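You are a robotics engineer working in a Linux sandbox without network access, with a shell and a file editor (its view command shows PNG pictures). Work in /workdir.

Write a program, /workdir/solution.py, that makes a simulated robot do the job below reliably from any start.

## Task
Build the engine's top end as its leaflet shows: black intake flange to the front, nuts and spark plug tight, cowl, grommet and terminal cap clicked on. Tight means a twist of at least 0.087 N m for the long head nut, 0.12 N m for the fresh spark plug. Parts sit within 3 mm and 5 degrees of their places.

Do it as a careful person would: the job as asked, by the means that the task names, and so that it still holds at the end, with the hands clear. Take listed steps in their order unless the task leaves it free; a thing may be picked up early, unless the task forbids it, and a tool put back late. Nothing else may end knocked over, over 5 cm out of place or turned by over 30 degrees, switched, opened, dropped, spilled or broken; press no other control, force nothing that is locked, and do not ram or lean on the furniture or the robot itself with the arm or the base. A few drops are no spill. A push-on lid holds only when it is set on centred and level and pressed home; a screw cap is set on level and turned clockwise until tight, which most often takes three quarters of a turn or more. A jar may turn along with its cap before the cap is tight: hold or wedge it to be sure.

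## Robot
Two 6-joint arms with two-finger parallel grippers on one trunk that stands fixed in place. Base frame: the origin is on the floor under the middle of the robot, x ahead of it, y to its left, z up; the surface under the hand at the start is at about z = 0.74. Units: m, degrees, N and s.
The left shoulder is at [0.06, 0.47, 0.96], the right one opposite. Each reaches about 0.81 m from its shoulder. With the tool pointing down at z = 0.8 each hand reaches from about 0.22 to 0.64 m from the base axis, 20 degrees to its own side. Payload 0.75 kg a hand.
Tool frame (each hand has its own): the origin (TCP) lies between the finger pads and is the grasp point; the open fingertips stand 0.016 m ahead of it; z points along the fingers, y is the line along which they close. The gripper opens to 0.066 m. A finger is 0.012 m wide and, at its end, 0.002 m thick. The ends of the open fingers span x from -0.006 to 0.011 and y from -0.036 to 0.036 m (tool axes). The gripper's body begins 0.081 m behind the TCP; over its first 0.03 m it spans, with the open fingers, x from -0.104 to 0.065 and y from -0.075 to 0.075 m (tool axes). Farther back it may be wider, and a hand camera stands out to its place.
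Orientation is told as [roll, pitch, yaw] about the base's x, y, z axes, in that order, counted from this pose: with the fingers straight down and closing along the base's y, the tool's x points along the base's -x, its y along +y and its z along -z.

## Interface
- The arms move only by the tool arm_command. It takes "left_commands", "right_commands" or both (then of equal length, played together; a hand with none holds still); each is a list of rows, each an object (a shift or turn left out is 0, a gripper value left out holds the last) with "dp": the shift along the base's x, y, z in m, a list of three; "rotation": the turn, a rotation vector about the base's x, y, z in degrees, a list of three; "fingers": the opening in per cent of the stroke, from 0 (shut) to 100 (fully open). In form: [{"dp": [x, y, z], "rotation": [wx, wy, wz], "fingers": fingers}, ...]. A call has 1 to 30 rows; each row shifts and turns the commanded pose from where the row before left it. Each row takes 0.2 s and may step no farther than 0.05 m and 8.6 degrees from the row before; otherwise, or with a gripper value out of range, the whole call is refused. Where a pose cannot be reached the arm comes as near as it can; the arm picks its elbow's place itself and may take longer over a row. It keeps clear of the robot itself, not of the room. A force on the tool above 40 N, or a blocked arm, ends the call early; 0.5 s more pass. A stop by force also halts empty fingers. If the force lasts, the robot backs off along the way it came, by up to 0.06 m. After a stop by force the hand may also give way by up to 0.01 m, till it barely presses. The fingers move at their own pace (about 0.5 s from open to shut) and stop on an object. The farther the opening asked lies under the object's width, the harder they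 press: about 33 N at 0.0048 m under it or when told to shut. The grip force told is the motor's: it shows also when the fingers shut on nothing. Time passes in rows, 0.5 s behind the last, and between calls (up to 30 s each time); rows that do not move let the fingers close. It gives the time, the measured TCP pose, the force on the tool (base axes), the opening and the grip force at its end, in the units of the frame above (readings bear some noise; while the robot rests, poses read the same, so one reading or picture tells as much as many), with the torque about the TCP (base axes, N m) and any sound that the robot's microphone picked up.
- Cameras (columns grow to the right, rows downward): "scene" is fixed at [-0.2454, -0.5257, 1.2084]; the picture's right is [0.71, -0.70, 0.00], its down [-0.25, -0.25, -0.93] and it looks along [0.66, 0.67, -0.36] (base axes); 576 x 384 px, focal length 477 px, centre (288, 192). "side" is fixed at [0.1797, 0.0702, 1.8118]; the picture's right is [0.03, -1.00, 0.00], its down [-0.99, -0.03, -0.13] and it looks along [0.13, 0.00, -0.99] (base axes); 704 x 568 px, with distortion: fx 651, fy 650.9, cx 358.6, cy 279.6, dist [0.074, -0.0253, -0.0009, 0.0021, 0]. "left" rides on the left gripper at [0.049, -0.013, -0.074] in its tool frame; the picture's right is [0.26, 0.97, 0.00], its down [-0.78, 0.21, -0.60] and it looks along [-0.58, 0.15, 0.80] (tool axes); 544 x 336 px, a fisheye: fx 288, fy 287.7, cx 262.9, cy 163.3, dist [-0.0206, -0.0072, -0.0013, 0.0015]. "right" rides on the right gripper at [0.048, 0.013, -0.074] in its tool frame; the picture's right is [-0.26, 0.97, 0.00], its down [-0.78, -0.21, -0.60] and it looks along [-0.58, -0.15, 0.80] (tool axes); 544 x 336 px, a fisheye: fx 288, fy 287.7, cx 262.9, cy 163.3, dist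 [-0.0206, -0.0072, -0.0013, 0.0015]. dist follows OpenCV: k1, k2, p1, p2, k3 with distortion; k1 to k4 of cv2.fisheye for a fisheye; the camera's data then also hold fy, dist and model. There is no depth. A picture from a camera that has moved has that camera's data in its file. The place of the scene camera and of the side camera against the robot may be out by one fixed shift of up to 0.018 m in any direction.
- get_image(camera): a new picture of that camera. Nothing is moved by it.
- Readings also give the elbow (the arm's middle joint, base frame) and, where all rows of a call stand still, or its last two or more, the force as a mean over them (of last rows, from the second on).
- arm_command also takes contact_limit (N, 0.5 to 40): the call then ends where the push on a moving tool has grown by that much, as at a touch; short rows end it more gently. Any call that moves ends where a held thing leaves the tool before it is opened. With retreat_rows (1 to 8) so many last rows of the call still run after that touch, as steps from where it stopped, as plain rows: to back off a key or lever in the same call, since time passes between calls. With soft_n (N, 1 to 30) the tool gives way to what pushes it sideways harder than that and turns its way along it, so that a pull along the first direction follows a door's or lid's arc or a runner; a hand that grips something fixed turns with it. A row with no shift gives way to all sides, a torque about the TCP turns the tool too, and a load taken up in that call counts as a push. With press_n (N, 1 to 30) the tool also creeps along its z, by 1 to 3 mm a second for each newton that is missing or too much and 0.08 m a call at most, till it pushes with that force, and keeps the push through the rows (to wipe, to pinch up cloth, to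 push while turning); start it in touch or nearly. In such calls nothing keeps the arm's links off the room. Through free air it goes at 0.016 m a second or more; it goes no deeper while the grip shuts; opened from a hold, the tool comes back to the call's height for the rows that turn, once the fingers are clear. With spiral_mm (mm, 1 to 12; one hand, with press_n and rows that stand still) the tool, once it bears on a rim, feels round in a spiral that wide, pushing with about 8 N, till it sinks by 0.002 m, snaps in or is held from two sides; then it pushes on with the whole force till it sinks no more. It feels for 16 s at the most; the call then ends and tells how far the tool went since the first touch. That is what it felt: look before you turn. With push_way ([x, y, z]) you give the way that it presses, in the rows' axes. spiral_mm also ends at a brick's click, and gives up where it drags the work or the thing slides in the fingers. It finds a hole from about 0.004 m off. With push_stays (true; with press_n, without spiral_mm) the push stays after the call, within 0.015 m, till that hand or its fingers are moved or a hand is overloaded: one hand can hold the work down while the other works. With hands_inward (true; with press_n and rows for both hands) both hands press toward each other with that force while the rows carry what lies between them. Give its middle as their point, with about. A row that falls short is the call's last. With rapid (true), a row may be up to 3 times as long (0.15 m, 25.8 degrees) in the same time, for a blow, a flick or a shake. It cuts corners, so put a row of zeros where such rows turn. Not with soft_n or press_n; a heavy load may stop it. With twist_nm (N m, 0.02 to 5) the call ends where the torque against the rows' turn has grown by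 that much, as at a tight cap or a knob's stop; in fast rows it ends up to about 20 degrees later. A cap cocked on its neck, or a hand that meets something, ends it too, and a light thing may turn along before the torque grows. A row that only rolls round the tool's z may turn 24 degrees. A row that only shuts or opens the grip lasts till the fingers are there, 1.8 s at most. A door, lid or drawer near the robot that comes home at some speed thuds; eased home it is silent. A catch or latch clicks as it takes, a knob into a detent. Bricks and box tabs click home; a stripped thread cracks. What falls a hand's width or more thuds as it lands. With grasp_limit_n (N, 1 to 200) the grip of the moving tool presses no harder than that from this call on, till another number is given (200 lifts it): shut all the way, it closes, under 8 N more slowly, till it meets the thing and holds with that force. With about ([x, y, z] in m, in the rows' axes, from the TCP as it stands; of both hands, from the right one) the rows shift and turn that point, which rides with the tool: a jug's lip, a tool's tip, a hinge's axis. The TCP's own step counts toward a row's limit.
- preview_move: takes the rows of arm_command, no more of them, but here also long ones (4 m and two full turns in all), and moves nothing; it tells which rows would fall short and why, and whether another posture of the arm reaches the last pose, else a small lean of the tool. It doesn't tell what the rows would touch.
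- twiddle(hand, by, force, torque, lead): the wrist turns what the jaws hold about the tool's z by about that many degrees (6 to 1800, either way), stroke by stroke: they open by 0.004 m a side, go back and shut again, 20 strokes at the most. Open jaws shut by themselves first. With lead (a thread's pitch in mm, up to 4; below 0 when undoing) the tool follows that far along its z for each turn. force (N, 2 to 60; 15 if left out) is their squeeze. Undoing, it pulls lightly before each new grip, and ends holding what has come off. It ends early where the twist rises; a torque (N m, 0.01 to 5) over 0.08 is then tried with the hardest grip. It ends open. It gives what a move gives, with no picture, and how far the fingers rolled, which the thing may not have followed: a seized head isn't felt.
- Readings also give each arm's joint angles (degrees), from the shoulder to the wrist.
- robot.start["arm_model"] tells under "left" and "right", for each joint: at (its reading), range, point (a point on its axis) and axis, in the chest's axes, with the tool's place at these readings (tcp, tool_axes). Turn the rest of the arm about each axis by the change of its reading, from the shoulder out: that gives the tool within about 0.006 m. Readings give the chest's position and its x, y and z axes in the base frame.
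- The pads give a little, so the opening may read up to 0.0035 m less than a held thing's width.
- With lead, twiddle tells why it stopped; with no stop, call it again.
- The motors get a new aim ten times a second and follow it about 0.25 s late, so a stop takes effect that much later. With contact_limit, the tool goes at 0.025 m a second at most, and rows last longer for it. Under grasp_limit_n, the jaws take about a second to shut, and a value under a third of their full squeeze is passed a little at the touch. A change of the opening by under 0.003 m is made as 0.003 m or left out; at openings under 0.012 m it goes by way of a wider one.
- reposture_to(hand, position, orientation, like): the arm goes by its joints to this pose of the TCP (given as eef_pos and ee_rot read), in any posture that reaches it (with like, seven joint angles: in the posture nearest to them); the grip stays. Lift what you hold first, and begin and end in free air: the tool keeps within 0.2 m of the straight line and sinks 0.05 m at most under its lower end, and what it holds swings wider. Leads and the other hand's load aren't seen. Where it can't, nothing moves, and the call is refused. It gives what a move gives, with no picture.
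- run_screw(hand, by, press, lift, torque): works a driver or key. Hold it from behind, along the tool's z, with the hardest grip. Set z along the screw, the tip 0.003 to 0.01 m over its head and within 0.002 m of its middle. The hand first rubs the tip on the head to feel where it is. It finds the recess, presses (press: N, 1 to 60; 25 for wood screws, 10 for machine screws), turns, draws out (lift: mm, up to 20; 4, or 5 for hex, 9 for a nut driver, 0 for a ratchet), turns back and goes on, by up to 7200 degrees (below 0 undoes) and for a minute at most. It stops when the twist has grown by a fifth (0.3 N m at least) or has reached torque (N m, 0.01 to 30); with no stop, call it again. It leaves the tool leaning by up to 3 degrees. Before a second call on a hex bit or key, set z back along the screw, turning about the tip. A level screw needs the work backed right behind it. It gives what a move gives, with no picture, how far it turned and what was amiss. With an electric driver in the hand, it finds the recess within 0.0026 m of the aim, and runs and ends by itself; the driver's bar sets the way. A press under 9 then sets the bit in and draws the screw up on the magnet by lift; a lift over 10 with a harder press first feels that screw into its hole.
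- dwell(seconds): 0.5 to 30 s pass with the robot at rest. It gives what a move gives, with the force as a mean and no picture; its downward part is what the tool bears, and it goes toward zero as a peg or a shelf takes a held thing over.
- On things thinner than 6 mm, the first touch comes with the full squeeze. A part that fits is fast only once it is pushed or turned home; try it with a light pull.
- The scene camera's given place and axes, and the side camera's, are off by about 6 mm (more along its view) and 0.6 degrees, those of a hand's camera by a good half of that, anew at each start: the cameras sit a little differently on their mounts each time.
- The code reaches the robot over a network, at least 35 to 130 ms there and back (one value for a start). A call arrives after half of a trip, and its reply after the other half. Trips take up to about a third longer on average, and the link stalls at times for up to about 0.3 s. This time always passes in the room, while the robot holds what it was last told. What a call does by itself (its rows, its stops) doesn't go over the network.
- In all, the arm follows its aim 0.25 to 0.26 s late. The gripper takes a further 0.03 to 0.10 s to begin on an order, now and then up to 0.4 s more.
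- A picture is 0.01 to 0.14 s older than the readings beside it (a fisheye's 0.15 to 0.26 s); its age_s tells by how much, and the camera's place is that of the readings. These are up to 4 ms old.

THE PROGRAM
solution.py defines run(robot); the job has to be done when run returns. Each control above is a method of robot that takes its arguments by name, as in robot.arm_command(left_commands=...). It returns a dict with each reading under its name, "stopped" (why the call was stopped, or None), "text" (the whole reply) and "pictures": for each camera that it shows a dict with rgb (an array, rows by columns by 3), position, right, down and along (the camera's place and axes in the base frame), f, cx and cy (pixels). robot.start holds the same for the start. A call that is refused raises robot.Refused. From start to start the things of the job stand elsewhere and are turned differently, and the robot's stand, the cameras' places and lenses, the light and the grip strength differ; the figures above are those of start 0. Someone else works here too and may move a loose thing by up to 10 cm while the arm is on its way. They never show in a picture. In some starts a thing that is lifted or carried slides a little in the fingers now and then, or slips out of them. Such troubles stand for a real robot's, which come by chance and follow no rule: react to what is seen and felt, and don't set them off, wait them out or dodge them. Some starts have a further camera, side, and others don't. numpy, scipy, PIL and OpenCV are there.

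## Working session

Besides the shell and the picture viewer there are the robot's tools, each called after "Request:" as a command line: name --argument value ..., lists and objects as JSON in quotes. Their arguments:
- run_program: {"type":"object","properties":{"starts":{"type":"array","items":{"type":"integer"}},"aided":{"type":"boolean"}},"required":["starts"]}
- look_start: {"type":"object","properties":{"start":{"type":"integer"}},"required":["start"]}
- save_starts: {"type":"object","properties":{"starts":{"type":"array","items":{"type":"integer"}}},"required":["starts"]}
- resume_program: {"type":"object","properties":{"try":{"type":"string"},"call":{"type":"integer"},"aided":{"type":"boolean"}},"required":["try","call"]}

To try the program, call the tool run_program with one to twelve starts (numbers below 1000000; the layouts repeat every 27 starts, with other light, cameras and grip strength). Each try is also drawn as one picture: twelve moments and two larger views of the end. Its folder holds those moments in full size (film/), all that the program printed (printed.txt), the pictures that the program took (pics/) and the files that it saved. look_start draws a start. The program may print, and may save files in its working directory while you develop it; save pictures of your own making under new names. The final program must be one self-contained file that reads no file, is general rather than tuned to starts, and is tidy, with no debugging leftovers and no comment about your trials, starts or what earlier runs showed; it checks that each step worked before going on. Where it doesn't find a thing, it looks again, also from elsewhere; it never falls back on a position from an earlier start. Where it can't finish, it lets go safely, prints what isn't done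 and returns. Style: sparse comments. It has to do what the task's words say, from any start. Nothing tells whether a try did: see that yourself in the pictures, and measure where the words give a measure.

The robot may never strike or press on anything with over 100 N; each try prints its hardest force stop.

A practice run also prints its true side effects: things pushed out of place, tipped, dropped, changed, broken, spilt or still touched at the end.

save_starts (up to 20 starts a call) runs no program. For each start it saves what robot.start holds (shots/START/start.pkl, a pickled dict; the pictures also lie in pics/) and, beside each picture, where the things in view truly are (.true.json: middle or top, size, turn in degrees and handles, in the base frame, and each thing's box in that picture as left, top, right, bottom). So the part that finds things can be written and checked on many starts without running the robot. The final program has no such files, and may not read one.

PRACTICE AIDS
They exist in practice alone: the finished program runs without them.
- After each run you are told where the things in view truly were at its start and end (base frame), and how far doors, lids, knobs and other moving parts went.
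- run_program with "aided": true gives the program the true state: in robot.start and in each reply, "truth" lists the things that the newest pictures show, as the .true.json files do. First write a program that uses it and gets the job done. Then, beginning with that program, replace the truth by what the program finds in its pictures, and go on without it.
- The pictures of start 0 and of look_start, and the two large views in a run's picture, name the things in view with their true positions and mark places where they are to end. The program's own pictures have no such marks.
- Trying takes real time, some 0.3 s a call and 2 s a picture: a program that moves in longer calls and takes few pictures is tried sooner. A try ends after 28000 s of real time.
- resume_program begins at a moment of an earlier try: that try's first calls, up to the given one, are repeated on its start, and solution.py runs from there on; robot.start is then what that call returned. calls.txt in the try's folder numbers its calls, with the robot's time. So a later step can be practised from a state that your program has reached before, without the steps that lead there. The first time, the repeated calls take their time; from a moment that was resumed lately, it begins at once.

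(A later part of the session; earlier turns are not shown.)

```bash
cd /workdir; cat w/src/e_arm.py w/src/f_room.py
```

```text
# ---------------------------------------------------------------- the arms

class Calibration:
    """Takes joint readings to the true pose of the fingers, learned from pictures of the engine."""
    SPREAD = np.r_[0.3, 0.3, 4, 60, 60, 4, 0.01, 3, 3, 3, 3, 3, 0.02, 0.15, 0.15, 0.8, 0.8, 0.02, 0.3, 0.3, 0.3, 0.6, 0.6, 0.6]

    def __init__(self, shoulder):
        self.shoulder, self.values, self.sights = shoulder, np.zeros(24), []

    def terms(self, values):
        return nudged(self.shoulder, values[:6]), values[6:12], values[12:18], nudged(np.eye(4), values[18:])

    def hand(self, q, values=None, torques=None):
        base, zero, flex, tool = self.terms(self.values if values is None else values)
        return base @ links(q + zero + flex * (weight_torques(q) if torques is None else torques))[2] @ tool

    def joints(self, T):
        base, zero, flex, tool = self.terms(self.values)
        q = joints_for(inverse(base) @ T @ inverse(tool)) - zero
        return q - flex * weight_torques(q)

    def learn(self, q, T, information):
        slack = np.linalg.inv(information + np.diag(spread(10, 50.0) ** -2)) + np.diag(spread(0.1, 0.4) ** 2)
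        self.sights.append((q, T, np.linalg.inv(np.linalg.cholesky(slack))))
        Q, seen, weights = map(np.array, zip(*self.sights))
        torques = weight_torques(Q)

        def misfit(values):
            miss = np.einsum('nij,nj->ni', weights, offset(seen, self.hand(Q, values, torques)))
            miss *= (1 + (miss ** 2).sum(1, keepdims=True) / 40) ** -0.25
            return np.r_[miss.ravel(), values / self.SPREAD]
        self.values = least_squares(misfit, self.values, x_scale=self.SPREAD, max_nfev=12).x


class Arm:
    """One arm. Its joints trail their command by a sag and a band of friction, which every move allows for."""

    def __init__(self, rig, side):
        self.rig, self.side = rig, side
        self.shoulder = shift(60, 470 if side == 'left' else -470, 960)
        self.calibration = Calibration(shift(-500, 0, -740) @ self.shoulder)
        self.mount = inverse(self.shoulder @ links(self.q)[2]) @ camera_pose(rig.robot.start['pictures'][side])
        self.command, self.bias, self.drift = self.q, np.zeros((2, 6)), np.eye(4)
        self.held = None

    def reading(self, name):
        return np.array(self.rig.reply[f'{self.side}_{name}'], float)

    @property
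    def q(self):
        T = np.eye(4)
        T[:3, :3] = Rotation.from_euler('xyz', self.reading('ee_rot'), degrees=True).as_matrix()
        return joints_for(inverse(self.shoulder) @ shift(*self.reading('eef_pos') * 1000) @ T @ DOWN)

    @property
    def hand(self):
        return self.drift @ self.calibration.hand(self.q)

    @property
    def pose(self):
        """Lets the arm stand as the parent frame of what it holds."""
        return self.hand

    def joints(self, T):
        return self.calibration.joints(inverse(self.drift) @ T)

    @property
    def gap(self):
        return float(self.reading('finger_gap')) * 1000

    @property
    def base(self):
        return self.calibration.terms(self.calibration.values)[0]

    def reset(self, q):
        """Goes to these joints by an absolute order, so that the commanded pose is known."""
        T = self.shoulder @ links(q)[2]
        like = np.insert(q * ([-1, 1, 1, -1, 1, -1] if self.side == 'left' else 1), 2, 0)
        self.rig.call('reposture_to', hand=self.side, position=list(T[:3, 3] / 1000), like=list(like),
                      orientation=list(Rotation.from_matrix((T @ DOWN)[:3, :3]).as_euler('xyz', degrees=True)))
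        self.command = np.array(q, float)

    def send(self, commands, gap=None, **options):
        """Plays joint commands as rows. False where the robot stopped early."""
        steps = []
        for q in commands:
            last = steps[-1] if steps else self.command
            d = offset(links(q)[2], links(last)[2])
            count = int(max(norm(d[:3]) / 7.5, norm(d[3:]) / 42, np.abs(q - last).max() / 9)) + 1
            steps += [last + (q - last) * (i + 1) / count for i in range(count)]
        while steps:
            part, steps = steps[:30], steps[30:]
            poses = links([self.command] + part)[2]
            rows = [dict(dp=list(d[3:] / 1000), rotation=list(d[:3])) for d in offset(poses[1:], poses[:-1])]
            if gap is not None:
                rows[0]['fingers'] = float(np.clip(gap / WIDE * 100, 0, 100))
            reply = self.rig.call('arm_command', **{self.side + '_commands': rows}, **options)
            self.command = part[-1]
            if reply['stopped'] or 'short' in reply['text']:
                self.command = self.q
                return False
        return True

    def lag(self, q, way):
        load = weight_torques(q)
        sag = np.array([0, 0.17 + 0.13 * load[1], 0.45, 0.9 * load[3], 0.15, 0])
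        band = np.array([0.11, 0.21 + 0.08 * load[1], 0.4, 0.18, 0.2, 0.1])
        return sag - way * band + np.where(way > 0, self.bias[0], self.bias[1])

    def follow(self, path, **options):
        """Moves the joints themselves through these readings."""
        last, command, commands = self.q, self.command, []
        for q in path:
            moves = np.abs(q - last) > 0.04
            command = np.where(moves, q - self.lag(q, np.sign(q - last)), command)
            last = np.where(moves, q, last)
            commands.append(command)
        return self.send(commands, **options)

    def arc(self, q, start=None, pace=1.0):
        """Joint readings from start to q, evenly by the joints."""
        start = self.q if start is None else start
        poses = links(np.linspace(start, q, 9))[2]
        d = offset(poses[1:], poses[:-1])
        count = int(max(norm(d[:, :3]).sum() / 6.5, norm(d[:, 3:]).sum() / 28, np.abs(q - start).max() / 8) / pace) + 1
        return np.linspace(start, q, count + 1)[1:]

    def line(self, T, start=None, step=8.0):
        """Joint readings that take the hand straight to T."""
        start = self.hand if start is None else start
        d = offset(T, start)
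        count = int(max(norm(d[3:]) / step, norm(d[:3]) / 5)) + 1
        return self.joints(np.array([nudged(start, d * (i + 1) / count) for i in range(count)]))

    def steer(self, T, step=8.0, **options):
        path = self.line(T, step=step)
        if joint_margin(path).min() < -6:
            raise Trouble(f'the {self.side} arm cannot reach that far')
        return self.follow(path, **options)

    def settle(self, q):
        """One small correction toward these readings, learning what the lag model misses."""
        before = self.q
        self.follow([q])
        miss, moved = self.q - q, np.abs(self.q - before) > 0.04
        for row, way in enumerate((1, -1)):
            asked = (q - before) * way > 0.04
            self.bias[row] += asked * np.where(moved, 0.4, 0.8) * np.clip(miss, -0.5, 0.5)

    def home_in(self, T, probes, tolerance, height=1.5, tries=10):
        """Settles on T till the probe points, given in the hand's frame, are that near sideways and in height."""
        q = self.joints(T)
        if joint_margin(q) < -6:
            raise Trouble(f'the {self.side} arm cannot reach that far')
        for _ in range(tries):
            miss = carry(self.hand, probes) - carry(T, probes)
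            if norm(miss[:, :2]).max() < tolerance and abs(miss[:, 2].mean()) < height:
                return True
            self.settle(q)
            tolerance *= 1.05
        return False

    def fingers(self, gap, force=None):
        options = {} if force is None else dict(grasp_limit_n=force)
        self.send([self.command] * 2, gap=gap, **options)

    def look(self):
        self.rig.rest()
        picture = self.rig.call('get_image', camera=self.side)['pictures'][self.side]
        view = View(picture, self.hand, self.mount, self.gap)
        view.arm, view.q = self, self.q
        return view


def camera_pose(picture):
    T = shift(*np.array(picture['position']) * 1000)
    T[:3, :3] = Rotation.from_matrix(np.c_[picture['right'], picture['down'], picture['along']]).as_matrix()
    return T


class Rig:
    def __init__(self, robot):
        self.robot, self.reply, self.still = robot, dict(robot.start), False
        self.left, self.right = self.arms = Arm(self, 'left'), Arm(self, 'right')

    def call(self, name, **arguments):
        reply = getattr(self.robot, name)(**arguments)
        self.reply.update({k: v for k, v in reply.items() if k != 'pictures'})
        self.still = name in ('dwell', 'get_image')
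        return reply

    def rest(self):
        """Pictures come late, so the arms have to stand for a moment first."""
        if not self.still:
            self.call('dwell', seconds=0.5)

    def other(self, arm):
        return self.right if arm is self.left else self.left


# ---------------------------------------------------------------- keeping clear

def skin(solids, pitch):
    """Points spread over the faces of four-sided solids."""
    points = []
    for solid in solids:
        low, high = solid.corners[:4], solid.corners[4:]
        for t in np.linspace(0, 1, int(norm(high - low).max() / pitch) + 2):
            ring = low + t * (high - low)
            for a, b in zip(ring, np.roll(ring, -1, 0)):
                points.append(np.linspace(a, b, int(norm(b - a) / pitch) + 1, endpoint=False))
    return np.concatenate(points)


PALM_SOLIDS = [Solid(rectangle(76, 150), -135, -79, show=''), Solid(rectangle(36, 66, x=50), -115, -78, show=''),
               Solid(rectangle(70, 56, x=-70), -150, -88, show=''), Solid(rectangle(70, 70), -230, -135, show='')]
PALM = skin(PALM_SOLIDS, 18)
BALLS = np.array([(0, 0, -5, 38), (0, 35, -55, 38), (0, -35, -55, 38), (0, 45, -105, 45), (0, -45, -105, 45),
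                  (-72, 0, -115, 45), (45, 0, -92, 38), (0, 0, -165, 48)], float)


def hand_shape(gap):
    return Shape(*finger_solids(gap, 's'), *PALM_SOLIDS)


def forearm(arm, Q):
    elbow, wrist, _ = (arm.base @ T for T in links(Q))
    t = np.linspace(0, 1, 9)[:, None]
    return elbow[..., None, :3, 3] * t + wrist[..., None, :3, 3] * (1 - t)


def balls(arm, Q):
    return np.concatenate([carry(arm.calibration.hand(Q), BALLS[:, :3]), forearm(arm, Q)], -2), np.r_[BALLS[:, 3], [45] * 9]


def apart(arm, Q, other, q=None):
    """Room between this arm, at each of the readings Q, and the other."""
    (here, r), (there, s) = balls(arm, Q), balls(other, other.q if q is None else q)
    return (norm(here[..., None, :] - there) - r[:, None] - s).min((-1, -2))


def widened(image, radius):
    return cv2.dilate(image, cv2.getStructuringElement(cv2.MORPH_ELLIPSE, (2 * radius + 1,) * 2))


class Relief:
    """The height of everything on the table on a 1 mm grid, and how deep the robot would reach into it."""
    CORNER, SIZE = np.array([-400, -480]), (840, 1120)

    def __init__(self, bodies, floor):
        self.heights = floor.copy()
        for body in bodies:
            for solid in body.shape.solids:
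                corners, T = carry(body.pose, solid.corners), body.pose @ solid.place
                cells = np.clip(corners[:, :2] - self.CORNER, 0, np.array(self.SIZE) - 2)
                (x0, y0), (x1, y1) = cells.min(0).astype(int), cells.max(0).astype(int) + 2
                mask = np.zeros((x1 - x0, y1 - y0), np.uint8)
                cv2.fillConvexPoly(mask, cv2.convexHull(np.round(cells - [x0, y0]).astype(np.int32)[:, ::-1].copy()), 1)
                if lean(T) < 10 and solid.holes and solid.holes[0][2] > 10:
                    cv2.circle(mask, tuple(np.round(T[:2, 3] - self.CORNER - [x0, y0]).astype(int)[::-1].tolist()), int(solid.holes[0][2]), 0, -1)
                patch = self.heights[x0:x1, y0:y1]
                patch[mask > 0] = np.maximum(patch[mask > 0], corners[:, 2].max())
        self.maps = {0: self.heights}

    def depth(self, points, margin):
        if margin not in self.maps:
            self.maps[margin] = widened(self.heights, margin)
        i = np.clip(np.nan_to_num(points[..., :2] - self.CORNER + 0.5), 0, np.array(self.SIZE) - 1).astype(np.int32)
        return np.maximum(self.maps[margin][i[..., 0], i[..., 1]] - points[..., 2], 0).max(-1)

    def arm_depth(self, arm, Q, margin=0):
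        palm = carry(arm.calibration.hand(Q), PALM) - [0, 0, 4 + margin]
        return np.maximum(self.depth(palm, 10 + margin), self.depth(forearm(arm, Q) - [0, 0, 40 + margin], 36))

    def reach_depth(self, arm, Q, margin):
        """The same for the whole arm with its fingers and its load."""
        points = skin(finger_solids(arm.gap), 9)
        if arm.held:
            points = np.r_[points, carry(arm.held.local, arm.held.shape.corners[::2])]
        fingers = carry(arm.calibration.hand(Q), points) - [0, 0, margin]
        return np.maximum(self.depth(fingers, 4 + margin), self.arm_depth(arm, Q, margin))


def raised(q, height):
    """Joint readings with the hand that much higher, drawn in where the arm would have to stretch."""
    T = shift(z=height) @ links(q)[2]
    wrist = T[:3, 3] - HAND * T[:3, 2]
    T[:2, 3] -= unit(wrist[:2]) * max(0, norm(wrist[:2]) - np.sqrt(max(590 ** 2 - wrist[2] ** 2, 0)))
    up = joints_for(T)
    return np.clip(np.where(np.abs(up - q) < 60, up, q), JOINT_LOW + 3, JOINT_HIGH - 3) if height else q


def route(arm, goal, relief):
    """Way points to the goal by the joints, and how near the way comes to anything."""
    start, best = arm.q, None
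    for first, last in sorted(np.ndindex(5, 5), key=sum):
        stops = [start, raised(start, 55 * first), raised(goal, 55 * last), goal]
        Q = np.concatenate([arm.arc(b, a, pace=0.5) for a, b in zip(stops, stops[1:])])
        gap = apart(arm, Q, arm.rig.other(arm))
        risk = np.maximum(relief.reach_depth(arm, Q, 1), -gap)
        cost = 30 * risk.sum() + relief.reach_depth(arm, Q, 14).sum() + np.maximum(25 - gap, 0).sum() + 0.5 * len(Q)
        if best is None or cost < best[0]:
            best = cost, stops, risk[2:-2].max(initial=0)
        if cost <= 0.5 * len(Q):
            break
    return best[1:]


def travel(arm, goal, relief):
    stops, risk = route(arm, goal, relief)
    if risk > 6:
        raise Trouble(f'the {arm.side} arm has no free way')
    pace, arm.drift = 0.7 if arm.held else 1.0, np.eye(4)
    if not arm.follow(np.concatenate([arm.arc(b, a, pace) for a, b in zip(stops, stops[1:])])):
        raise Trouble(f'the {arm.side} arm was stopped on its way')


class Clutter:
    """What stands on the table, carved out by the pictures: wherever bare table shows, the way there is empty."""
    LEVELS = np.array([2, 9, 17, 27, 40, 55, 70])

    def __init__(self):
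        x, y = np.meshgrid(np.arange(-260, 330, 2), np.arange(-380, 500, 2), indexing='ij')
        self.ground = np.stack([x, y], -1)
        self.solid = np.ones((len(self.LEVELS) - 1,) + x.shape, bool)

    def carve(self, view):
        bare = bare_table(view)
        near = norm(self.ground - view.eye[:2]) < 380
        for solid, z in zip(self.solid, self.LEVELS):
            where = np.nonzero(solid & near)
            uv = view.project(np.c_[self.ground[where], np.full(len(where[0]), z)])
            i = np.clip(np.round(uv).astype(int), 0, view.size - 1)
            solid[where] = ~bare[i[:, 1], i[:, 0]]
```

```bash
cd /workdir; cat w/src/h_start.py w/src/j_bench.py
```

```text
# ---------------------------------------------------------------- getting to know the arms

def fit_fingers(arm):
    """Finds where the camera truly sits against the fingers."""
    views = []
    for gap in WIDE, 34:
        arm.fingers(gap)
        views.append(arm.look())
    arm.fingers(WIDE)
    hand = Frame(np.eye(4))
    camera, pairs = Frame(arm.mount, parent=hand), []
    for view in views:
        view.camera = camera
        view.clear[3:-3, 3:-3] = True
        pairs.append((view, Frame(np.eye(4), finger_lines(view.gap), hand)))
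    best, expected = (0.0, arm.mount), {camera: (arm.mount, spread(1.0, 4.0))}
    for guess in np.r_[np.zeros((1, 3)), 4 * np.eye(3), -4 * np.eye(3)]:
        camera.local = shift(*guess) @ arm.mount
        support, _ = refine(pairs, expected, reaches=(24, 18, 14, 10, 8, 6, 4, 3, 2, 1.5, 1.5))
        best = max(best, (share(support), camera.local), key=lambda b: b[0])
        if best[0] > 0.85:
            break
    if best[0] > 0.7:
        arm.mount = best[1]
    return best[0] > 0.7


def fit_view(view, bodies, blockers=(), reach=6, turns=(0,)):
    """Corrects the hand's pose in a view by things whose places are known. Gives the support and the information."""
    start, best = view.hand.local, None
    edges = np.concatenate([np.c_[carry(b.pose, e[:, :3]), e[:, 3:] @ b.pose[:3, :3].T]
                            for b in bodies for e in [view.outline(b, list(bodies) + list(blockers))]])
    if len(edges) < 30:
        return 0.0, np.zeros((6, 6))
    middle, eye = edges[:, :3].mean(0), view.eye

    def swung(T, rotation):
        return shift(*eye) @ nudged(np.eye(4), np.r_[rotation, 0, 0, 0]) @ shift(*-eye) @ T
    for angle in turns:
        view.hand.local = swung(start, unit(middle - eye) * angle)
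        score, here, there = view.slide(np.eye(4), edges, reach)
        if best is None or score > best[0]:
            best = score, swung(view.hand.local, np.degrees(np.cross(view.ray(there), view.ray(here))))
    view.hand.local = best[1]
    loose = spread(reach / 8, reach / 3)
    reaches = (8, 6, 5) * (reach > 20) + (4, 3, 2, 1.5, 1.5)
    support, information = refine([(view, b) for b in bodies], {view.hand: (start, loose)}, blockers, reaches)
    return share(support), information


def spot_plate(view):
    """The middle of the blue plate on the table, or None."""
    r, g, b = np.moveaxis(cv2.blur(view.rgb, (3, 3)).astype(float) + 5, -1, 0)
    blue = ((b > 1.45 * r) & (b > 1.08 * g) & view.clear).astype(np.uint8)
    count, labels = cv2.connectedComponents(cv2.dilate(blue, np.ones((15, 15), np.uint8)))
    for k in np.argsort(-np.bincount(labels[blue > 0], minlength=count))[:3]:
        uv = np.argwhere((labels == k) & (blue > 0))[:, ::-1]
        if len(uv) > 400:
            middle, size, _ = cv2.minAreaRect(view.on_level(uv, 5)[:, :2].astype(np.float32))
            if 85 < min(size) and max(size) < 165:
                return np.array(middle)
    return None


def find_engine(arm, engine):
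    s = 1 if arm.side == 'left' else -1
    for x, y, z in (330, 50, 1050), (400, -30, 1060), (330, 150, 1080), (440, 80, 1080), (280, 0, 1020):
        q = joints_for(inverse(arm.shoulder) @ tool_pose((x, s * y, z), -s * 10, 3))
        arm.follow(arm.arc(q))
        view = arm.look()
        middle = spot_plate(view)
        if middle is None:
            continue
        moved = shift(*[9.75, 0] - middle)
        view.hand.local = moved @ view.hand.local
        support, information = fit_view(view, [engine], reach=30, turns=np.arange(-12, 13, 3))
        if support > 0.55:
            arm.calibration = Calibration(moved @ arm.calibration.shoulder)
            arm.calibration.learn(view.q, view.hand.local, information)
            return True
    return False


def camera_poses(arm, target, distances, elevations, azimuths, rolls):
    """Hand poses whose camera has the target just clear of the fingertips, and the numbers that made each."""
    grid = np.stack(np.meshgrid(distances, elevations, azimuths, rolls, indexing='ij'), -1).reshape(-1, 4)
    way = unit(TIP + [8, 0, 10] - arm.mount[:3, 3])
    aim = np.eye(4)
    aim[:3, :3] = np.array([np.cross([0, 1, 0], way), np.cross(way, np.cross([0, 1, 0], way)), way])
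    aim[:3, :3] = unit(aim[:3, :3])
    back = np.zeros((len(grid), 4, 4)) + np.eye(4)
    back[:, 2, 3] = -grid[:, 0]
    return tool_pose(target, grid[:, 2], 90 - grid[:, 1], grid[:, 3]) @ back @ aim @ shift(*-arm.mount[:3, 3]), grid


def calibrate(arm, engine):
    outward = heading(-arm.base[:3, 3])
    for distance, elevation, azimuth, roll in ((300, 55, 0, 0), (260, 65, 30, 0), (260, 60, -30, 0), (240, 75, 0, 60), (240, 75, 0, -60),
                                               (230, 45, 20, 20), (230, 40, -25, -20), (210, 55, 45, 0), (300, 35, 0, 0),
                                               (210, 55, -45, 0), (190, 50, 0, 0)):
        poses, grid = camera_poses(arm, (0, 0, 85), distance + np.array([0, 30, 60]), elevation + np.arange(-24, 25, 6),
                                   outward + azimuth + np.arange(-20, 21, 10), [roll])
        Q = arm.calibration.joints(poses)
        cost = norm((grid - [distance, elevation, outward + azimuth, roll]) / [3, 1, 1, 1])
        cost[(joint_margin(Q) < 4) | (poses[:, 2, 3] < STUD_TOP + 45)] = np.inf
        if np.isfinite(cost.min()):
            arm.follow(arm.arc(Q[cost.argmin()]))
            view = arm.look()
            early = len(arm.calibration.sights) < 6
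            support, information = fit_view(view, [engine], reach=40 if early else 12, turns=np.arange(-6, 7, 3) if early else (0,))
            if support > 0.6:
                arm.calibration.learn(view.q, view.hand.local, information)
    return len(arm.calibration.sights) >= 7


# ---------------------------------------------------------------- handling

class Bench:
    """What is known of the table, and the moves that handle its parts."""

    def __init__(self, rig):
        self.rig, self.engine = rig, Frame(np.eye(4), CRANKCASE)
        self.parts, self.fixtures = [], []

    def bodies(self, without=()):
        return [self.engine] + self.fixtures + [p for p in self.parts if p.parent is None and p not in without]

    def stack(self):
        return [self.engine] + [p for p in self.parts if p.mounted]

    def relief(self, without=()):
        return Relief(self.bodies(without), self.floor())

    def park(self, arm):
        s = 1 if arm.side == 'left' else -1
        q = joints_for(inverse(arm.shoulder) @ tool_pose((330, s * 370, 1040), -s * 20, 3))
        if np.abs(arm.q - q).max() > 3:
            travel(arm, q, self.relief())

    def vantage(self, arm, target, distance, elevation, azimuth, relief=None):
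        """Takes the best picture of the target that the arm can, the azimuth counted from its own side."""
        relief = relief or self.relief()
        azimuth += heading(target - arm.base[:3, 3])
        poses, grid = camera_poses(arm, target, distance + np.array([0, 20, 45, 80, 130]), np.arange(20, 91, 5),
                                   azimuth + np.arange(-45, 46, 15), [0])
        Q = arm.calibration.joints(poses)
        cost = norm((grid - [distance, elevation, azimuth, 0]) / [2, 1, 1.5, 1]) + 999 * (joint_margin(Q) < 4)
        best = np.argsort(cost)[:150]
        best = best[cost[best] < 999]
        if len(best):
            best = best[(relief.reach_depth(arm, Q[best], 8) == 0) & (apart(arm, Q[best], self.rig.other(arm)) > 20)]
        if not len(best):
            return None
        travel(arm, Q[best[0]], relief)
        return arm.look()

    def fit(self, part, views, loose, reach=0):
        """Fits a resting part to the views. Gives the share of its edges that they confirm."""
        blockers = [b for b in self.bodies() if norm(b.pose[:2, 3] - part.pose[:2, 3]) < 130]
        free = {view.hand: (view.hand.local, spread(0.12, 0.5)) for view in views}
        free[part] = part.local, loose
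        pairs = [(view, body) for view in views for body in [part] + self.stack() * part.mounted]
        support, _ = refine(dict.fromkeys(pairs), free, blockers, (9, 7, 6, 5)[4 - reach:] + (4, 3, 2, 1.5, 1.5))
        return share({k: v for k, v in support.items() if k[1] is part})

    def examine(self, arm, part):
        """Two close looks at a resting part."""
        relief = self.relief()
        views = [self.vantage(arm, part.middle, 135 + part.kind.radius, elevation, azimuth, relief) for elevation, azimuth in ((55, 40), (80, -20))]
        views = [view for view in views if view]
        return views, self.fit(part, views, spread(3, 3), reach=4)

    def effort(self, arm, kind, pose, rise, near, far):
        """For each way to hold the kind at this pose: the cost, and the twin of the pose that has it."""
        tools = pose @ kind.twins[:, None] @ kind.tools
        Q = arm.calibration.joints(tools)
        margin = np.minimum(joint_margin(Q), joint_margin(arm.calibration.joints(shift(z=rise) @ tools)))
        cost = np.where((margin > 0) & (tools[..., 2, 2] < 0.2), np.maximum(12 - margin, 0) ** 1.5 * 0.6, np.inf)
        cost += np.maximum(np.abs(Q[..., 3]) - 45, 0) * 0.1 + np.abs(Q[..., 5]) * 0.02
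        cost[np.isnan(cost)] = np.inf
        for width in set(kind.widths):
            at = np.isfinite(cost) & (kind.widths == width)
            if at.any():
                points = carry(tools[at], skin(finger_solids(min(width + 7, WIDE)), 4))
                cost[at] += (15 * near.depth(points, 0) + 2 * far.depth(points, 2) + 0.6 * far.depth(points, 6)
                             + 6 * near.arm_depth(arm, Q[at]) + 0.6 * near.arm_depth(arm, Q[at], 10))
        return cost.min(0), cost.argmin(0)

    def pick(self, arm, part, grasp, width, views):
        """Takes a resting part with the tool at grasp, given in the part's frame."""
        relief, opening = self.relief(), min(width + 8, WIDE)
        arm.fingers(WIDE)
        rise = relief.reach_depth(arm, arm.calibration.joints(part.pose @ grasp), 6)
        rise = max(rise, carry(part.pose, part.shape.corners)[:, 2].max() - carry(part.pose @ grasp, TIP)[2]) + 12
        travel(arm, arm.calibration.joints(shift(z=rise) @ part.pose @ grasp), relief)
        view = arm.look()
        support = self.fit(part, views + [view], spread(2, 1.5))
        arm.drift = view.hand.local @ inverse(arm.calibration.hand(view.q))
        log('last look', support, offset(arm.drift @ arm.hand, arm.hand))
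        T = part.pose @ grasp
        arm.fingers(opening)
        press = 2.0 * (part.kind is WASHER)
        for _ in range(4):
            arm.steer(shift(z=4.5) @ T)
            arm.home_in(shift(z=4.5) @ T, TIP[None], 0.7, tries=5)
            arm.steer(shift(z=-press) @ T)
            miss = carry(arm.hand, TIP) - carry(T, TIP)
            log('at grasp', miss, arm.reading('force'))
            if norm(miss[:2]) < 1.3 and -2 - press < miss[2] < 1 - press / 2:
                break
        arm.fingers(0, part.kind.squeeze)
        log('gap', arm.gap, 'for', width, 'force', arm.reading('grip_force'), offset(arm.hand, T))
        if abs(arm.gap - width + 1.5) > 3.5:
            raise Trouble(f'the {part.kind.name} is not in the fingers')
        part.local = inverse(arm.hand) @ part.pose
        part.local[1, 3] = inverse(grasp)[1, 3]
        part.parent, arm.held = arm, part
        if DEV.get('track'): inhand(arm, 'closed'); arm.steer(shift(z=4) @ T); inhand(arm, 'up4')
        arm.steer(shift(z=rise + 8) @ T)
        if DEV.get('track'): inhand(arm, 'up')

    def release(self, arm, opening):
        part = arm.held
        part.local, part.parent, arm.held = part.pose, None, None
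        arm.fingers(opening)

    def watch(self, arm, part, poses):
        """Puts the other arm where its camera has a good view of the part as this arm brings it to these poses."""
        watcher, relief = self.rig.other(arm), self.relief()
        target = carry(poses[0], [0, 0, min(part.kind.height / 2, 8)])
        views, grid = camera_poses(watcher, target, [170, 200, 240], np.arange(10, 61, 10),
                                   heading(target - watcher.base[:3, 3]) + np.arange(-60, 61, 15), [-40, 0, 40])
        Q, hand = watcher.calibration.joints(views), poses[0] @ inverse(part.local)
        ok = np.flatnonzero(joint_margin(Q) > 4)
        ok = ok[relief.reach_depth(watcher, Q[ok], 10) == 0]
        for pose in poses:
            ok = ok[apart(watcher, Q[ok], arm, arm.calibration.joints(pose @ inverse(part.local))) > 15]
        if not len(ok):
            return None
        own = unit(target - carry(hand, arm.mount[:3, 3]))
        blockers = [Frame(hand, hand_shape(arm.gap))] + self.stack()
        points = carry(poses[0], part.shape.edges[::len(part.shape.edges) // 60 + 1, :3])
        cost = {}
        for i in ok:
            eye = carry(views[i], watcher.mount[:3, 3])
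            key = tuple(grid[i, :3])
            if key not in cost:
                hidden = np.any([b.shape.hides(carry(inverse(b.pose), points), carry(inverse(b.pose), eye)) for b in blockers], 0)
                cost[key] = 100 * hidden.mean() + 40 * (unit(target - eye) @ own) ** 2 + 0.15 * grid[i, 0] + 0.4 * abs(grid[i, 1] - 28)
        best = min(ok, key=lambda i: cost[tuple(grid[i, :3])] + 0.1 * abs(grid[i, 3]))
        log('watch', grid[best], cost[tuple(grid[best, :3])])
        travel(watcher, Q[best], relief)
        return watcher

    def measure(self, arm, watcher, loose, reach=0):
        """Finds the hand and the held part against the engine. Gives the share of the part's edges that are confirmed."""
        part, own = arm.held, arm.look()
        views = [own] + ([watcher.look()] if watcher else [])
        part.parent, fingers = own.hand, Frame(np.eye(4), hand_shape(own.gap), own.hand)
        free = {view.hand: (view.hand.local, spread(0.25, 0.8)) for view in views}
        free[part] = part.local, loose
        pairs = [(view, body) for view in views for body in [part] + self.stack()] + [(view, fingers) for view in views[1:]]
        support, H = refine(pairs, free, [fingers], (12, 9, 7, 5)[4 - reach:] + (4, 3, 2, 1.5, 1.5))
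        shot(views, [part] + self.stack() + [fingers], part)
        log('measure', [np.round(support[k], 2).tolist() for k in support if k[1] in (part, self.engine, fingers)], 'hand', offset(own.hand.local, free[own.hand][0]),
            'grip', offset(part.local, free[part][0]), 'gap', own.gap)
        part.parent, arm.drift = arm, own.hand.local @ inverse(arm.calibration.hand(own.q))
        for view in views[1:]:
            watcher.drift = view.hand.local @ inverse(watcher.calibration.hand(view.q))
        return share({k: v for k, v in support.items() if k[1] is part})
```

```bash
cd /workdir; cat w/devhook.py w/xm.py; for f in w/x5.py w/x9.py w/lg.sh w/sh.py w/dev.py; do echo "#### $f"; cat $f; done
```

```text
# ================================================================ DEV
import pickle, time, sys, os, traceback
np.set_printoptions(precision=2, suppress=True, linewidth=200)
DEV = dict(calls=0, n=0, views=[], t0=time.time())
_call, _look = Rig.call, Arm.look
LOG = open('log.txt', 'w')
def log(*a): print('[%d|%d]' % (DEV['calls'], DEV['n']), *a, flush=True, file=LOG)
def call(self, name, **k):
    r = _call(self, name, **k); DEV['calls'] += 1
    if name != 'get_image' and (r.get('stopped') or 'short' in r.get('text', '')):
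        log('STOP', name, r.get('stopped'), [l[:300] for l in r['text'].split('\n') if 'short' in l or 'note' in l.lower()])
    if name == 'get_image': DEV['pic'] = list(r['pictures'].values())[0]; DEV['truth'] = r.get('truth')
    return r
def look(self):
    v = _look(self); v.n = DEV['n']
    p = {k: x for k, x in DEV['pic'].items() if k != 'rgb'}
    cv2.imwrite('v%04d.png' % v.n, v.rgb[:, :, ::-1])
    extra = DEV['snap']() if 'snap' in DEV else {}
    pickle.dump(dict(pic=p, side=self.side, q=v.q, hand=v.hand.local, mount=self.mount, gap=v.gap, truth=DEV['truth'], call=DEV['calls'],
                     other=self.rig.other(self).hand, other_gap=self.rig.other(self).gap, **extra), open('v%04d.pkl' % v.n, 'wb'))
    DEV['n'] += 1
    return v
Rig.call, Arm.look = call, look

LAY={0:(0,0),1:(0,0),3:(0,0),21:(0,0),5:(0,-50),6:(0,-50),23:(0,-50),15:(0,50),26:(0,50),11:(0,100),8:(50,0),10:(50,0),12:(50,0),13:(50,0),19:(50,0),25:(50,0),4:(50,-50),16:(50,-50),18:(50,-50),22:(50,-50),9:(50,-100),24:(50,100),20:(100,0),2:(100,-50),7:(100,-100),14:(100,50),17:(150,0)}
START = int(os.getcwd().split('start')[-1].split('_')[0])
ORIGIN = np.array([440 + LAY[START % 27][0], 30 + LAY[START % 27][1], 740.])
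def shots():
    sys.path.insert(0, '/workdir/w'); c = os.getcwd(); os.chdir('/workdir'); import tr; T = tr.truth(START % 27); os.chdir(c)
    return [(t['name'], np.array(t['centre']) * 1e3 - ORIGIN, t['yaw'], t.get('tilt', 0), np.array(t['size']) * 1e3) for t in T]

KINDS = dict(base=BASE_GASKET, barrel=BARREL, copper=COPPER_GASKET, head=HEAD, washer=WASHER, nut=NUT, plug=PLUG, cowl=COWL, grommet=GROMMET, cap=CAP)
def truth_parts():
    out = []
    for n, p, y, t, s in shots():
        k = KINDS[n.split()[0] if 'gasket' in n else n.split()[-1]]
        T = shift(*p) @ turn('z', y + 90) @ turn('y', t if t < 60 else 0) @ shift(x=3 * (k is BARREL), z=-k.height / 2)
        if t >= 60: T = shift(*p) @ turn('z', y) @ turn('y', 90) @ turn('z', 30) @ shift(z=-k.height / 2)
        out.append(Part(k, T))
    return out
def save(bench, tag):
    S = dict(calls=DEV['calls'], arms=[dict(shoulder=a.calibration.shoulder, values=a.calibration.values, sights=a.calibration.sights, mount=a.mount, command=a.command, bias=a.bias, drift=a.drift) for a in bench.rig.arms],
             parts=[(p.kind.name, p.local, p.mounted, p.parent and p.parent.side) for p in bench.parts])
    pickle.dump(S, open('%s.state' % tag, 'wb')); log('SAVED', tag); print('saved', tag, DEV['calls'])
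def load(robot, run, tag):
    S = pickle.load(open('/workdir/runs/%03d_start%d/%s.state' % (run, START, tag), 'rb')); rig = Rig.__new__(Rig)
    rig.robot, rig.reply, rig.still = robot, dict(robot.start), False; rig.arms = []
    for side, c in zip(('left', 'right'), S['arms']):
        a = Arm.__new__(Arm); a.rig, a.side, a.shoulder = rig, side, shift(60, 470 if side == 'left' else -470, 960)
        a.calibration = Calibration(c['shoulder']); a.calibration.values = c['values']; a.calibration.sights = c['sights']
        a.mount, a.command, a.bias, a.drift, a.held = c['mount'], c['command'], c['bias'], c['drift'], None; rig.arms.append(a)
    rig.left, rig.right = rig.arms; DEV['calls'] = S['calls']; b = Bench(rig)
    for n, T, m, h in S['parts']:
        p = Part([k for k in KINDS.values() if k.name == n][0], T); p.mounted = m; b.parts.append(p)
        if h: p.parent = getattr(rig, h); p.parent.held = p
    dev_fixtures(b); return b
def dev_fixtures(b):
    b.fixtures = [Frame(shift(-155, -225), RACK), Frame(shift(-25, -150), BLOCK), Frame(shift(-135, 225), RAILS)]
def dev_floor(self):
    floor = np.full(Relief.SIZE, -.5, np.float32); x = np.arange(Relief.SIZE[0]) + Relief.CORNER[0]
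    floor += np.clip(2.3 * (x - 150), 0, 270)[:, None]; floor[x < 176 - ORIGIN[0]] = 98; floor[:, 890:] = np.maximum(floor[:, 890:], 45); return floor
if not hasattr(Bench, 'floor'): Bench.floor = dev_floor
def shot(views, bodies, part, tag='o'):
    ims = []
    for v in views:
        c = v.project(part.middle); R = int((part.kind.radius * 1.25 + part.kind.height * .3 + 16) * 288 / norm(part.middle - v.eye)); s = 200 / R
        A = np.array([[-s, 0, 200 + s * c[0]], [0, -s, 200 + s * c[1]]]); a = cv2.warpAffine(np.ascontiguousarray(v.rgb[:, :, ::-1]), A, (400, 400), flags=cv2.INTER_CUBIC); a = ((a / 255.) ** .75 * 255).astype(np.uint8)
        for b in bodies:
            e = v.outline(b, bodies)
            if len(e):
                P, uv, n, _ = v.across(b.pose, e); d, t = v.find_edges(uv, n, 1.5)
                for p, k in zip(uv, (t > .15) & (abs(d) < .8)): cv2.circle(a, tuple(int(x) for x in (A @ np.r_[p, 1]) * 16), 14, ((0, 255, 0) if b is part else (255, 200, 0)) if k else (255, 0, 255), -1, cv2.LINE_AA, 4)
        cv2.putText(a, str(v.n), (4, 16), 0, .55, (0, 255, 255), 2); cv2.imwrite('%s%04d.jpg' % (tag, v.n), a)
def true_of(name):
    return [(np.round(np.array(t['centre']) * 1e3 - ORIGIN), t['yaw'], t.get('tilt')) for t in DEV['truth'] or [] if name in t['name']]
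_call2 = Rig.call
def call2(self, name, **k):
    r = _call2(self, name, **k)
    if r.get('sound') or 'sound' in r.get('text', '').lower() or 'heard' in r.get('text', '').lower(): log('SOUND', {k: v for k, v in r.items() if 'sound' in k}, [l for l in r['text'].split('\n') if 'sound' in l.lower() or 'heard' in l.lower()])
    return r
Rig.call = call2

def plan(b, part, target, rise):
    kind = part.kind
    ghost = Part(kind, target)
    here = b.relief(), b.relief([part])
    there = Relief(b.bodies([part]) + [ghost], b.floor()), b.relief([part] + b.stack()[1:])
    best = None
    for arm in b.rig.arms:
        c0, t0 = b.effort(arm, kind, part.pose, 40, *here)
        c1, t1 = b.effort(arm, kind, target, rise, *there)
        cost = c0 + c1 + kind.costs; i = cost.argmin()
        log('plan', arm.side, i, cost[i], c0[i], c1[i], kind.costs[i], 'tilt', lean(kind.tools[i] @ DOWN))
        if best is None or cost[i] < best[0]:
            best = cost[i], arm, kind.twins[t0[i]] @ kind.tools[i], kind.widths[i], target @ kind.twins[t1[i]] @ inverse(kind.twins[t0[i]])
    return best[1:]

def probes(part):
    r = min(part.kind.radius, 28)
    return carry(part.local, [(r, 0, 0), (0, r, 0), (-r, 0, 0), (0, -r, 0)])

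def at(goal, z):
    return shift(z=z - min(goal[2, 3], carry(goal, [0, 0, 1])[2] + 1e3)) @ goal

def find(b, name):
    return [p for p in b.parts if p.kind is KINDS[name] and not p.mounted]

def fetch(b, part, target, entry):
    arm, grasp, width, goal = plan(b, part, target, entry + 20 - target[2, 3])
    b.park(b.rig.other(arm))
    before = part.pose
    views, support = b.examine(arm, part); log('examine', support, offset(part.pose, before)); shot(views, [part], part)
    b.pick(arm, part, grasp, width, views)
    return arm, goal

def bring(b, arm, goal, entry):
    part = arm.held; up = lambda z: shift(z=z - carry(goal, part.shape.corners)[:, 2].min()) @ goal
    watcher = b.watch(arm, part, [up(entry + 10), goal])
    travel(arm, arm.calibration.joints(up(entry + 16) @ inverse(part.local)), b.relief())
    log('sup', b.measure(arm, watcher, spread(3, 2), reach=4), offset(part.pose, goal))
    arm.steer(up(entry + 7) @ inverse(part.local))
    log('sup', b.measure(arm, watcher, spread(1, 1)), offset(part.pose, goal))
    return watcher, up

def state(arm, goal):
    return offset(arm.held.pose, goal), 'F', arm.reading('force'), 'gap %.1f' % arm.gap

def inhand(arm, tag):
    part, own = arm.held, arm.look(); part.parent = own.hand; before = part.local
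    sup, H = refine([(own, part)], {part: (before, spread(3, 2))}, [], (9, 7, 5, 4, 3, 2, 1.5, 1.5)); shot([own], [part], part)
    part.parent = arm; log('inhand', tag, '%.2f' % share(sup), offset(part.local, before), 'gap %.1f' % arm.gap, arm.reading('grip_force'))

def foot(part):
    return carry(part.pose, [[0, 0, 0], [0, 0, part.kind.height]])[:, 2].min()

def thread(b, arm, watcher, goal, entry, depth=4.5):
    part = arm.held; base = carry(goal, [[0, 0, 0], [0, 0, part.kind.height]])[:, 2].min(); up = lambda z: shift(z=z - base) @ goal
    for k in range(8):
        d = 0.3 * np.sqrt(k) * np.array([np.cos(2.4 * k), np.sin(2.4 * k)])
        arm.home_in(shift(*d) @ up(entry + 2.2) @ inverse(part.local), probes(part), 0.5, 1.2, tries=8); e0 = offset(part.pose, up(entry))
        arm.steer(shift(z=entry - depth - foot(part)) @ arm.hand, step=10); e1 = offset(part.pose, up(entry))
        sup = b.measure(arm, watcher, spread(3, 1), reach=2)
        log('TRY', e0, e1, offset(part.pose, up(entry)), arm.reading('force'))
        if foot(part) < entry - 1.5: return True
        arm.steer(up(entry + 4) @ inverse(part.local), step=10)

def check(b, arm, watcher, part, goal, name, rise):
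    arm.steer(shift(z=rise) @ arm.hand); arm.fingers(WIDE)
    part.local, part.mounted = goal, True
    views = [arm.look(), watcher.look()]
    log('check', b.fit(part, views, spread(1, 1)), offset(part.pose, goal), [t for t in true_of(name) if t[0][2] > 80]); shot(views, b.stack(), part)

def about(c, a):
    return shift(c[0], c[1]) @ turn('z', a) @ shift(-c[0], -c[1])

def fetch_with(b, arm, part, tilt, way=0):
    kind = part.kind; i = [k for k in range(len(kind.tools)) if abs(np.degrees(np.arctan2(np.hypot(*kind.tools[k][:2, 2]), -kind.tools[k][2, 2])) * np.sign(kind.tools[k][0, 2] + 1e-9) - tilt) < 1][way]
    c, t = b.effort(arm, kind, part.pose, 40, b.relief(), b.relief([part])); log('cost', c[i])
    b.park(b.rig.other(arm)); before = part.pose
    views, support = b.examine(arm, part); log('examine', support, offset(part.pose, before)); shot(views, [part], part)
    c, t = b.effort(arm, kind, part.pose, 40, b.relief(), b.relief([part])); log('cost', c[i])
    b.pick(arm, part, kind.twins[t[i]] @ kind.tools[i], kind.widths[i], views)
    part.local = part.local @ kind.twins[t[i]]
#### w/x5.py
def run(robot):
    rig=Rig(robot); b=Bench(rig); b.parts=truth_parts(); dev_fixtures(b)
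    for arm in rig.arms:
        s=1 if arm.side=='left' else -1; arm.reset(joints_for(inverse(arm.shoulder)@tool_pose((330,s*370,1040),-s*20,3)))
    for arm in rig.arms:
        log(fit_fingers(arm),find_engine(arm,b.engine),calibrate(arm,b.engine),arm.calibration.values)
        s=1 if arm.side=='left' else -1; R=b.relief(); n=DEV['n']
        for i,xx in enumerate((-160,-30,100)):
            for j,yy in enumerate(((80,210,340) if s>0 else (-40,-150,-260))[::(-1)**i]):
                v=b.vantage(arm,np.array([xx,yy,0.]),280,85,30*(-1)**(i+j),R)
                if v and len(v.outline(b.engine))>120:
                    sup,H=fit_view(v,[b.engine],reach=8)
                    if sup>.6: arm.calibration.learn(v.q,v.hand.local,H)
        log('survey',n,DEV['n'],arm.calibration.values); b.park(arm)
    save(b,'survey'); log('time',time.time()-DEV['t0'])
#### w/x9.py
def run(robot):
    b = load(robot, 24, 'head'); arm = b.rig.right; part = find(b, 'nut')[2]; c = STUDS[2]
    fetch_with(b, arm, part, 18); inhand(arm, 'up')
    goal = shift(*c, 148) @ turn('z', heading(c - arm.base[:2, 3]) + 35)
    watcher, up = bring(b, arm, goal, STUD_TOP); save(b, 'overnut')
    for k in range(3):
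        arm.home_in(up(STUD_TOP + 2.2) @ inverse(part.local), probes(part), 0.4, 1.2, tries=10); e0 = offset(part.pose, up(STUD_TOP))
        arm.steer(shift(z=STUD_TOP - 4 - foot(part)) @ arm.hand, step=10); e1 = offset(part.pose, up(STUD_TOP))
        b.measure(arm, watcher, spread(3, 1), reach=2); log('TRY', e0, e1, offset(part.pose, up(STUD_TOP)), arm.reading('force'), true_of('nut'))
        if k < 2: arm.steer(up(STUD_TOP + 4) @ inverse(part.local)); log('up', offset(part.pose, up(STUD_TOP)), arm.reading('force'))
    T = up(foot(part) - 3) @ inverse(part.local)
    for a in (0, 35):
        arm.follow(arm.joints(np.array([about(c, -a - x) @ T for x in np.linspace(0, 35, 6)[1:]])))
        b.measure(arm, watcher, spread(3, 1), reach=2); log('turn', offset(part.pose, up(STUD_TOP)), arm.reading('force'), arm.reading('torque'), arm.gap)
    b.release(arm, 20); part.mounted = True
    views = [arm.look(), watcher.look()]; log('check', b.fit(part, views, spread(3, 1), reach=2), offset(part.pose, up(STUD_TOP)), true_of('nut')); shot(views, b.stack(), part); save(b, 'nuton')
#### w/lg.sh
#!/bin/bash
# lg.sh [run] [start]: log of a run, squeezed
cd /workdir; if [ -n "$1" ]; then d=$(ls -d runs/$(printf %03d $1)_start${2:-*} | head -1); else d=$(ls -dt runs/* | head -1); fi; echo $d
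sed -E 's/\.0\]/]/g; s/([0-9]\.[0-9]{2})[0-9]+/\1/g; s/ +/ /g; s/\[ /[/g; s/ \]/]/g; s/np.float64//g' $d/log.txt | cut -c1-240
#### w/sh.py
import sys,glob,cv2
sys.path.insert(0,'/workdir/w')
from mont import mont
# sh.py run start [cols scale] [indices]
run,start=int(sys.argv[1]),sys.argv[2]; cols=int(sys.argv[3]) if len(sys.argv)>3 else 4; sc=float(sys.argv[4]) if len(sys.argv)>4 else .8
d='/workdir/runs/%03d_start%s/'%(run,start); fs=[]
for a in sys.argv[5:]:
    k='v' if a[0]=='v' else 'o'; a=a.lstrip('vo'); r=a.split('-')
    for i in range(int(r[0]),int(r[-1])+1): fs+=glob.glob(d+'%s%04d.%s'%(k,i,'jpg' if k=='o' else 'png'))
fs=fs or sorted(glob.glob(d+'o*.jpg'))
ims=[cv2.imread(f)[::-1,::-1].copy() if f.endswith('png') else cv2.imread(f) for f in fs]
mont(ims,cols,'/workdir/w/m.png',sc,[f[-8:-4] if f.endswith('png') else '' for f in fs]); print(len(fs))
#### w/dev.py
import glob,pickle,sys,os,time
sys.path.insert(0,'/workdir/w')
for f in sorted(glob.glob('/workdir/w/src/[a-y]_*.py')): exec(compile(open(f).read(),f,'exec'))
from mont import mont
np.set_printoptions(precision=2,suppress=True,linewidth=200)
def rpy_pose(p,rpy):
    T=np.eye(4); T[:3,:3]=Rotation.from_euler('xyz',rpy,degrees=True).as_matrix(); T=T@DOWN; T[:3,3]=np.array(p)*1e3; return T
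def cam_pose(p):
    T=np.eye(4); T[:3,:3]=Rotation.from_matrix(np.c_[p['right'],p['down'],p['along']]).as_matrix(); T[:3,3]=np.array(p['position'])*1e3; return T
def old(run,i,start='*'):
    f=sorted(glob.glob('/workdir/runs/%03d_start%s/%02d_*.pkl'%(run,start,i)))[0]; r=pickle.load(open(f,'rb')); h=list(r['pictures'])[0]; p=r['pictures'][h]
    T=rpy_pose(r[h+'_eef_pos'],r[h+'_ee_rot']); v=View(p,T,inverse(T)@cam_pose(p),r[h+'_finger_gap']*1e3); v.r=r; v.h=h; v.read=T; v.p=p; v.name='%d_%d'%(run,i); return v
def drawv(v,bodies,size=500,blockers=(),pad=15,gamma=1.,box=None,dots=True):
    U=[];C=[]
    for b in bodies:
        e=v.outline(b,list(bodies)+list(blockers))
        if len(e):
            P,uv,n,_=v.across(b.pose,e); d,t=v.find_edges(uv,n,1.5); U.append(uv); C.append((t>.15)&(abs(d)<.8))
    if not U: U=[np.array([[0,0],[543,335.]])]; C=[np.zeros(2,bool)]
    uv=np.concatenate(U); ok=np.concatenate(C); c=uv if box is None else v.project(box)
    x0,y0=np.clip(c.min(0)-pad,0,[500,290]).astype(int); x1,y1=np.clip(c.max(0)+pad,[x0+20,y0+20],[544,336]).astype(int)
    s=size/max(x1-x0,y1-y0); a=v.rgb[y0:y1,x0:x1,::-1]
    if gamma!=1: a=((a/255.)**gamma*255).astype(np.uint8)
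    a=cv2.resize(a,None,fx=s,fy=s,interpolation=cv2.INTER_CUBIC)
    if dots:
      for p,k in zip(uv,ok): cv2.circle(a,tuple(int(x) for x in ((p-[x0,y0]+.5)*s-.5)*16),18,(0,255,0) if k else (255,0,255),-1,cv2.LINE_AA,4)
    return np.ascontiguousarray(a[::-1,::-1])
def fitshape(make,par,names,pairs,free,reaches=(4,3,2,2,1.5,1.5),blockers=lambda v:(),pri=3.):
    """pairs: (view, body); make(par,view)->Shape"""
    frames=list(free); nf=len(names); p0=dict(par)
    for reach in reaches:
        N=nf+6*len(frames); H=np.zeros((N,N)); g=np.zeros(N); cache={}; res=[]
        for v,b in pairs:
            key=v.gap if getattr(make,'gap',0) else 0
            if key not in cache:
                s0=make(par,v); D=[]
                for n in names:
                    for eps in (1e-3,-1e-3):
                        s1=make({**par,n:par[n]+eps},v)
                        if s1.edges.shape==s0.edges.shape and abs(s1.edges[:,:3]-s0.edges[:,:3]).max()<.3: break
                    D.append((s1.edges[:,:3]-s0.edges[:,:3])/eps if s1.edges.shape==s0.edges.shape else 0*s0.edges[:,:3])
                s0.edges=np.c_[s0.edges,np.arange(len(s0.edges))]; cache[key]=s0,np.array(D).reshape(nf,len(s0.edges),3)
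            s0,D=cache[key]; b.shape=s0; T=b.pose
            e=s0.edges[s0.facing(carry(inverse(T),v.eye))]; e=e[v.shows(v.project(carry(T,e[:,:3])))]
            for o in [b]+list(blockers(v)):
                k=inverse(o.pose); e=e[~o.shape.hides(carry(k@T,e[:,:3]),carry(k,v.eye))]
            if len(e)<4: continue
            P,uv,n,sl=v.across(T,e); d,t=v.find_edges(uv,n,reach); J=np.zeros((len(P),N)); i=e[:,-1].astype(int)
            J[:,:nf]=((D[:,i]@T[:3,:3].T)*sl).sum(2).T
            for k,f in enumerate(frames):
                sg=(f in b.chain())-(f in v.camera.chain())
                if sg:
                    A=f.parent.pose[:3,:3] if f.parent else np.eye(3); J[:,nf+6*k:nf+6*k+6]=sg*np.c_[np.radians(np.cross(P-f.pose[:3,3],sl))@A,sl@A]
            w=t/(1+(d/(.3*reach))**2)/(.4*reach)**2; c=np.flatnonzero(abs(J).sum(0)); H[np.ix_(c,c)]+=J[:,c].T@(J[:,c]*w[:,None]); g+=J.T@(w*d); res.append(abs(d[t>.3])); v.sup=np.mean((t>.15)&(abs(d)<.8))
        pr=np.concatenate([np.full(nf,pri**-2.)]+[np.asarray(free[f][1],float)**-2 for f in frames]); dr=np.concatenate([[par[n]-p0[n] for n in names]]+[offset(f.local,free[f][0]) for f in frames])
        x=np.linalg.solve(H+np.diag(pr),g-pr*dr)
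        for i,n in enumerate(names): par[n]+=x[i]
        for k,f in enumerate(frames): f.local=nudged(f.local,x[nf+6*k:nf+6*k+6])
    C=np.linalg.inv(H+np.diag(pr))
    print(' '.join('%s=%.2f(%.2f)'%(n,par[n],C[i,i]**.5) for i,n in enumerate(names)),'| med %.3f'%np.median(np.concatenate(res)),'sup %.2f'%np.mean([v.sup for v,b in pairs if hasattr(v,'sup')]))
def nv(run,start,i):
    d='/workdir/runs/%03d_start%d/v%04d'%(run,start,i); r=pickle.load(open(d+'.pkl','rb')); p=dict(r['pic']); p['rgb']=cv2.imread(d+'.png')[:,:,::-1]
    v=View(p,r['hand'],r['mount'],r['gap']); v.r=r; v.q=r['q']; v.side=r['side']; v.n=i; return v
def crop(v,P,R,size=450,gamma=.75):
    c=v.project(np.array(P,float)); s=size/2/(R*288/norm(np.array(P)-v.eye))
    A=np.array([[-s,0,size/2+s*c[0]],[0,-s,size/2+s*c[1]]]); a=cv2.warpAffine(np.ascontiguousarray(v.rgb[:,:,::-1]),A,(size,size),flags=cv2.INTER_CUBIC)
    return ((a/255.)**gamma*255).astype(np.uint8),A
def over(v,P,R,bodies,size=450,gamma=.75):
    a,A=crop(v,P,R,size,gamma)
    for b in bodies:
        e=v.outline(b,bodies)
        if len(e):
            _,uv,n,_=v.across(b.pose,e); d,t=v.find_edges(uv,n,1.5)
            for p,k in zip(uv,(t>.15)&(abs(d)<.8)): cv2.circle(a,tuple(int(x) for x in (A@np.r_[p,1])*16),16,(0,255,0) if k else (255,0,255),-1,cv2.LINE_AA,4)
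    return a
KINDS = dict(base=BASE_GASKET, barrel=BARREL, copper=COPPER_GASKET, head=HEAD, washer=WASHER, nut=NUT, plug=PLUG, cowl=COWL, grommet=GROMMET, cap=CAP)
def st(run,start,tag):
    S=pickle.load(open('/workdir/runs/%03d_start%d/%s.state'%(run,start,tag),'rb')); out=[]
    for n,T,m,h in S['parts']:
        p=Part([k for k in KINDS.values() if k.name==n][0],T); p.mounted=m; p.side=h; out.append(p)
    return out
class Fake:
    def __init__(s): s.start={}
    def put(s,side,q,gap=66.):
        T=shift(60,470 if side=='left' else -470,960)@links(q)[2]
        s.start.update({side+'_eef_pos':T[:3,3]/1e3,side+'_ee_rot':Rotation.from_matrix((T@DOWN)[:3,:3]).as_euler('xyz',degrees=True),side+'_finger_gap':gap/1e3})
def offline(run,start,tag):
    global START,ORIGIN,log,DEV
    src=open('/workdir/w/devhook.py').read(); DEV={}; START=start; log=lambda *a:print(*a)
    exec(src[src.index('LAY='):src.index('START =')],globals()); ORIGIN=np.array([440+LAY[start%27][0],30+LAY[start%27][1],740.])
    exec(src[src.index('def load('):src.index('def shot(')],globals())
    f=Fake(); S=pickle.load(open('/workdir/runs/%03d_start%d/%s.state'%(run,start,tag),'rb'))
    for side,c in zip(('left','right'),S['arms']): f.put(side,c['command'])
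    return load(f,run,tag)
```

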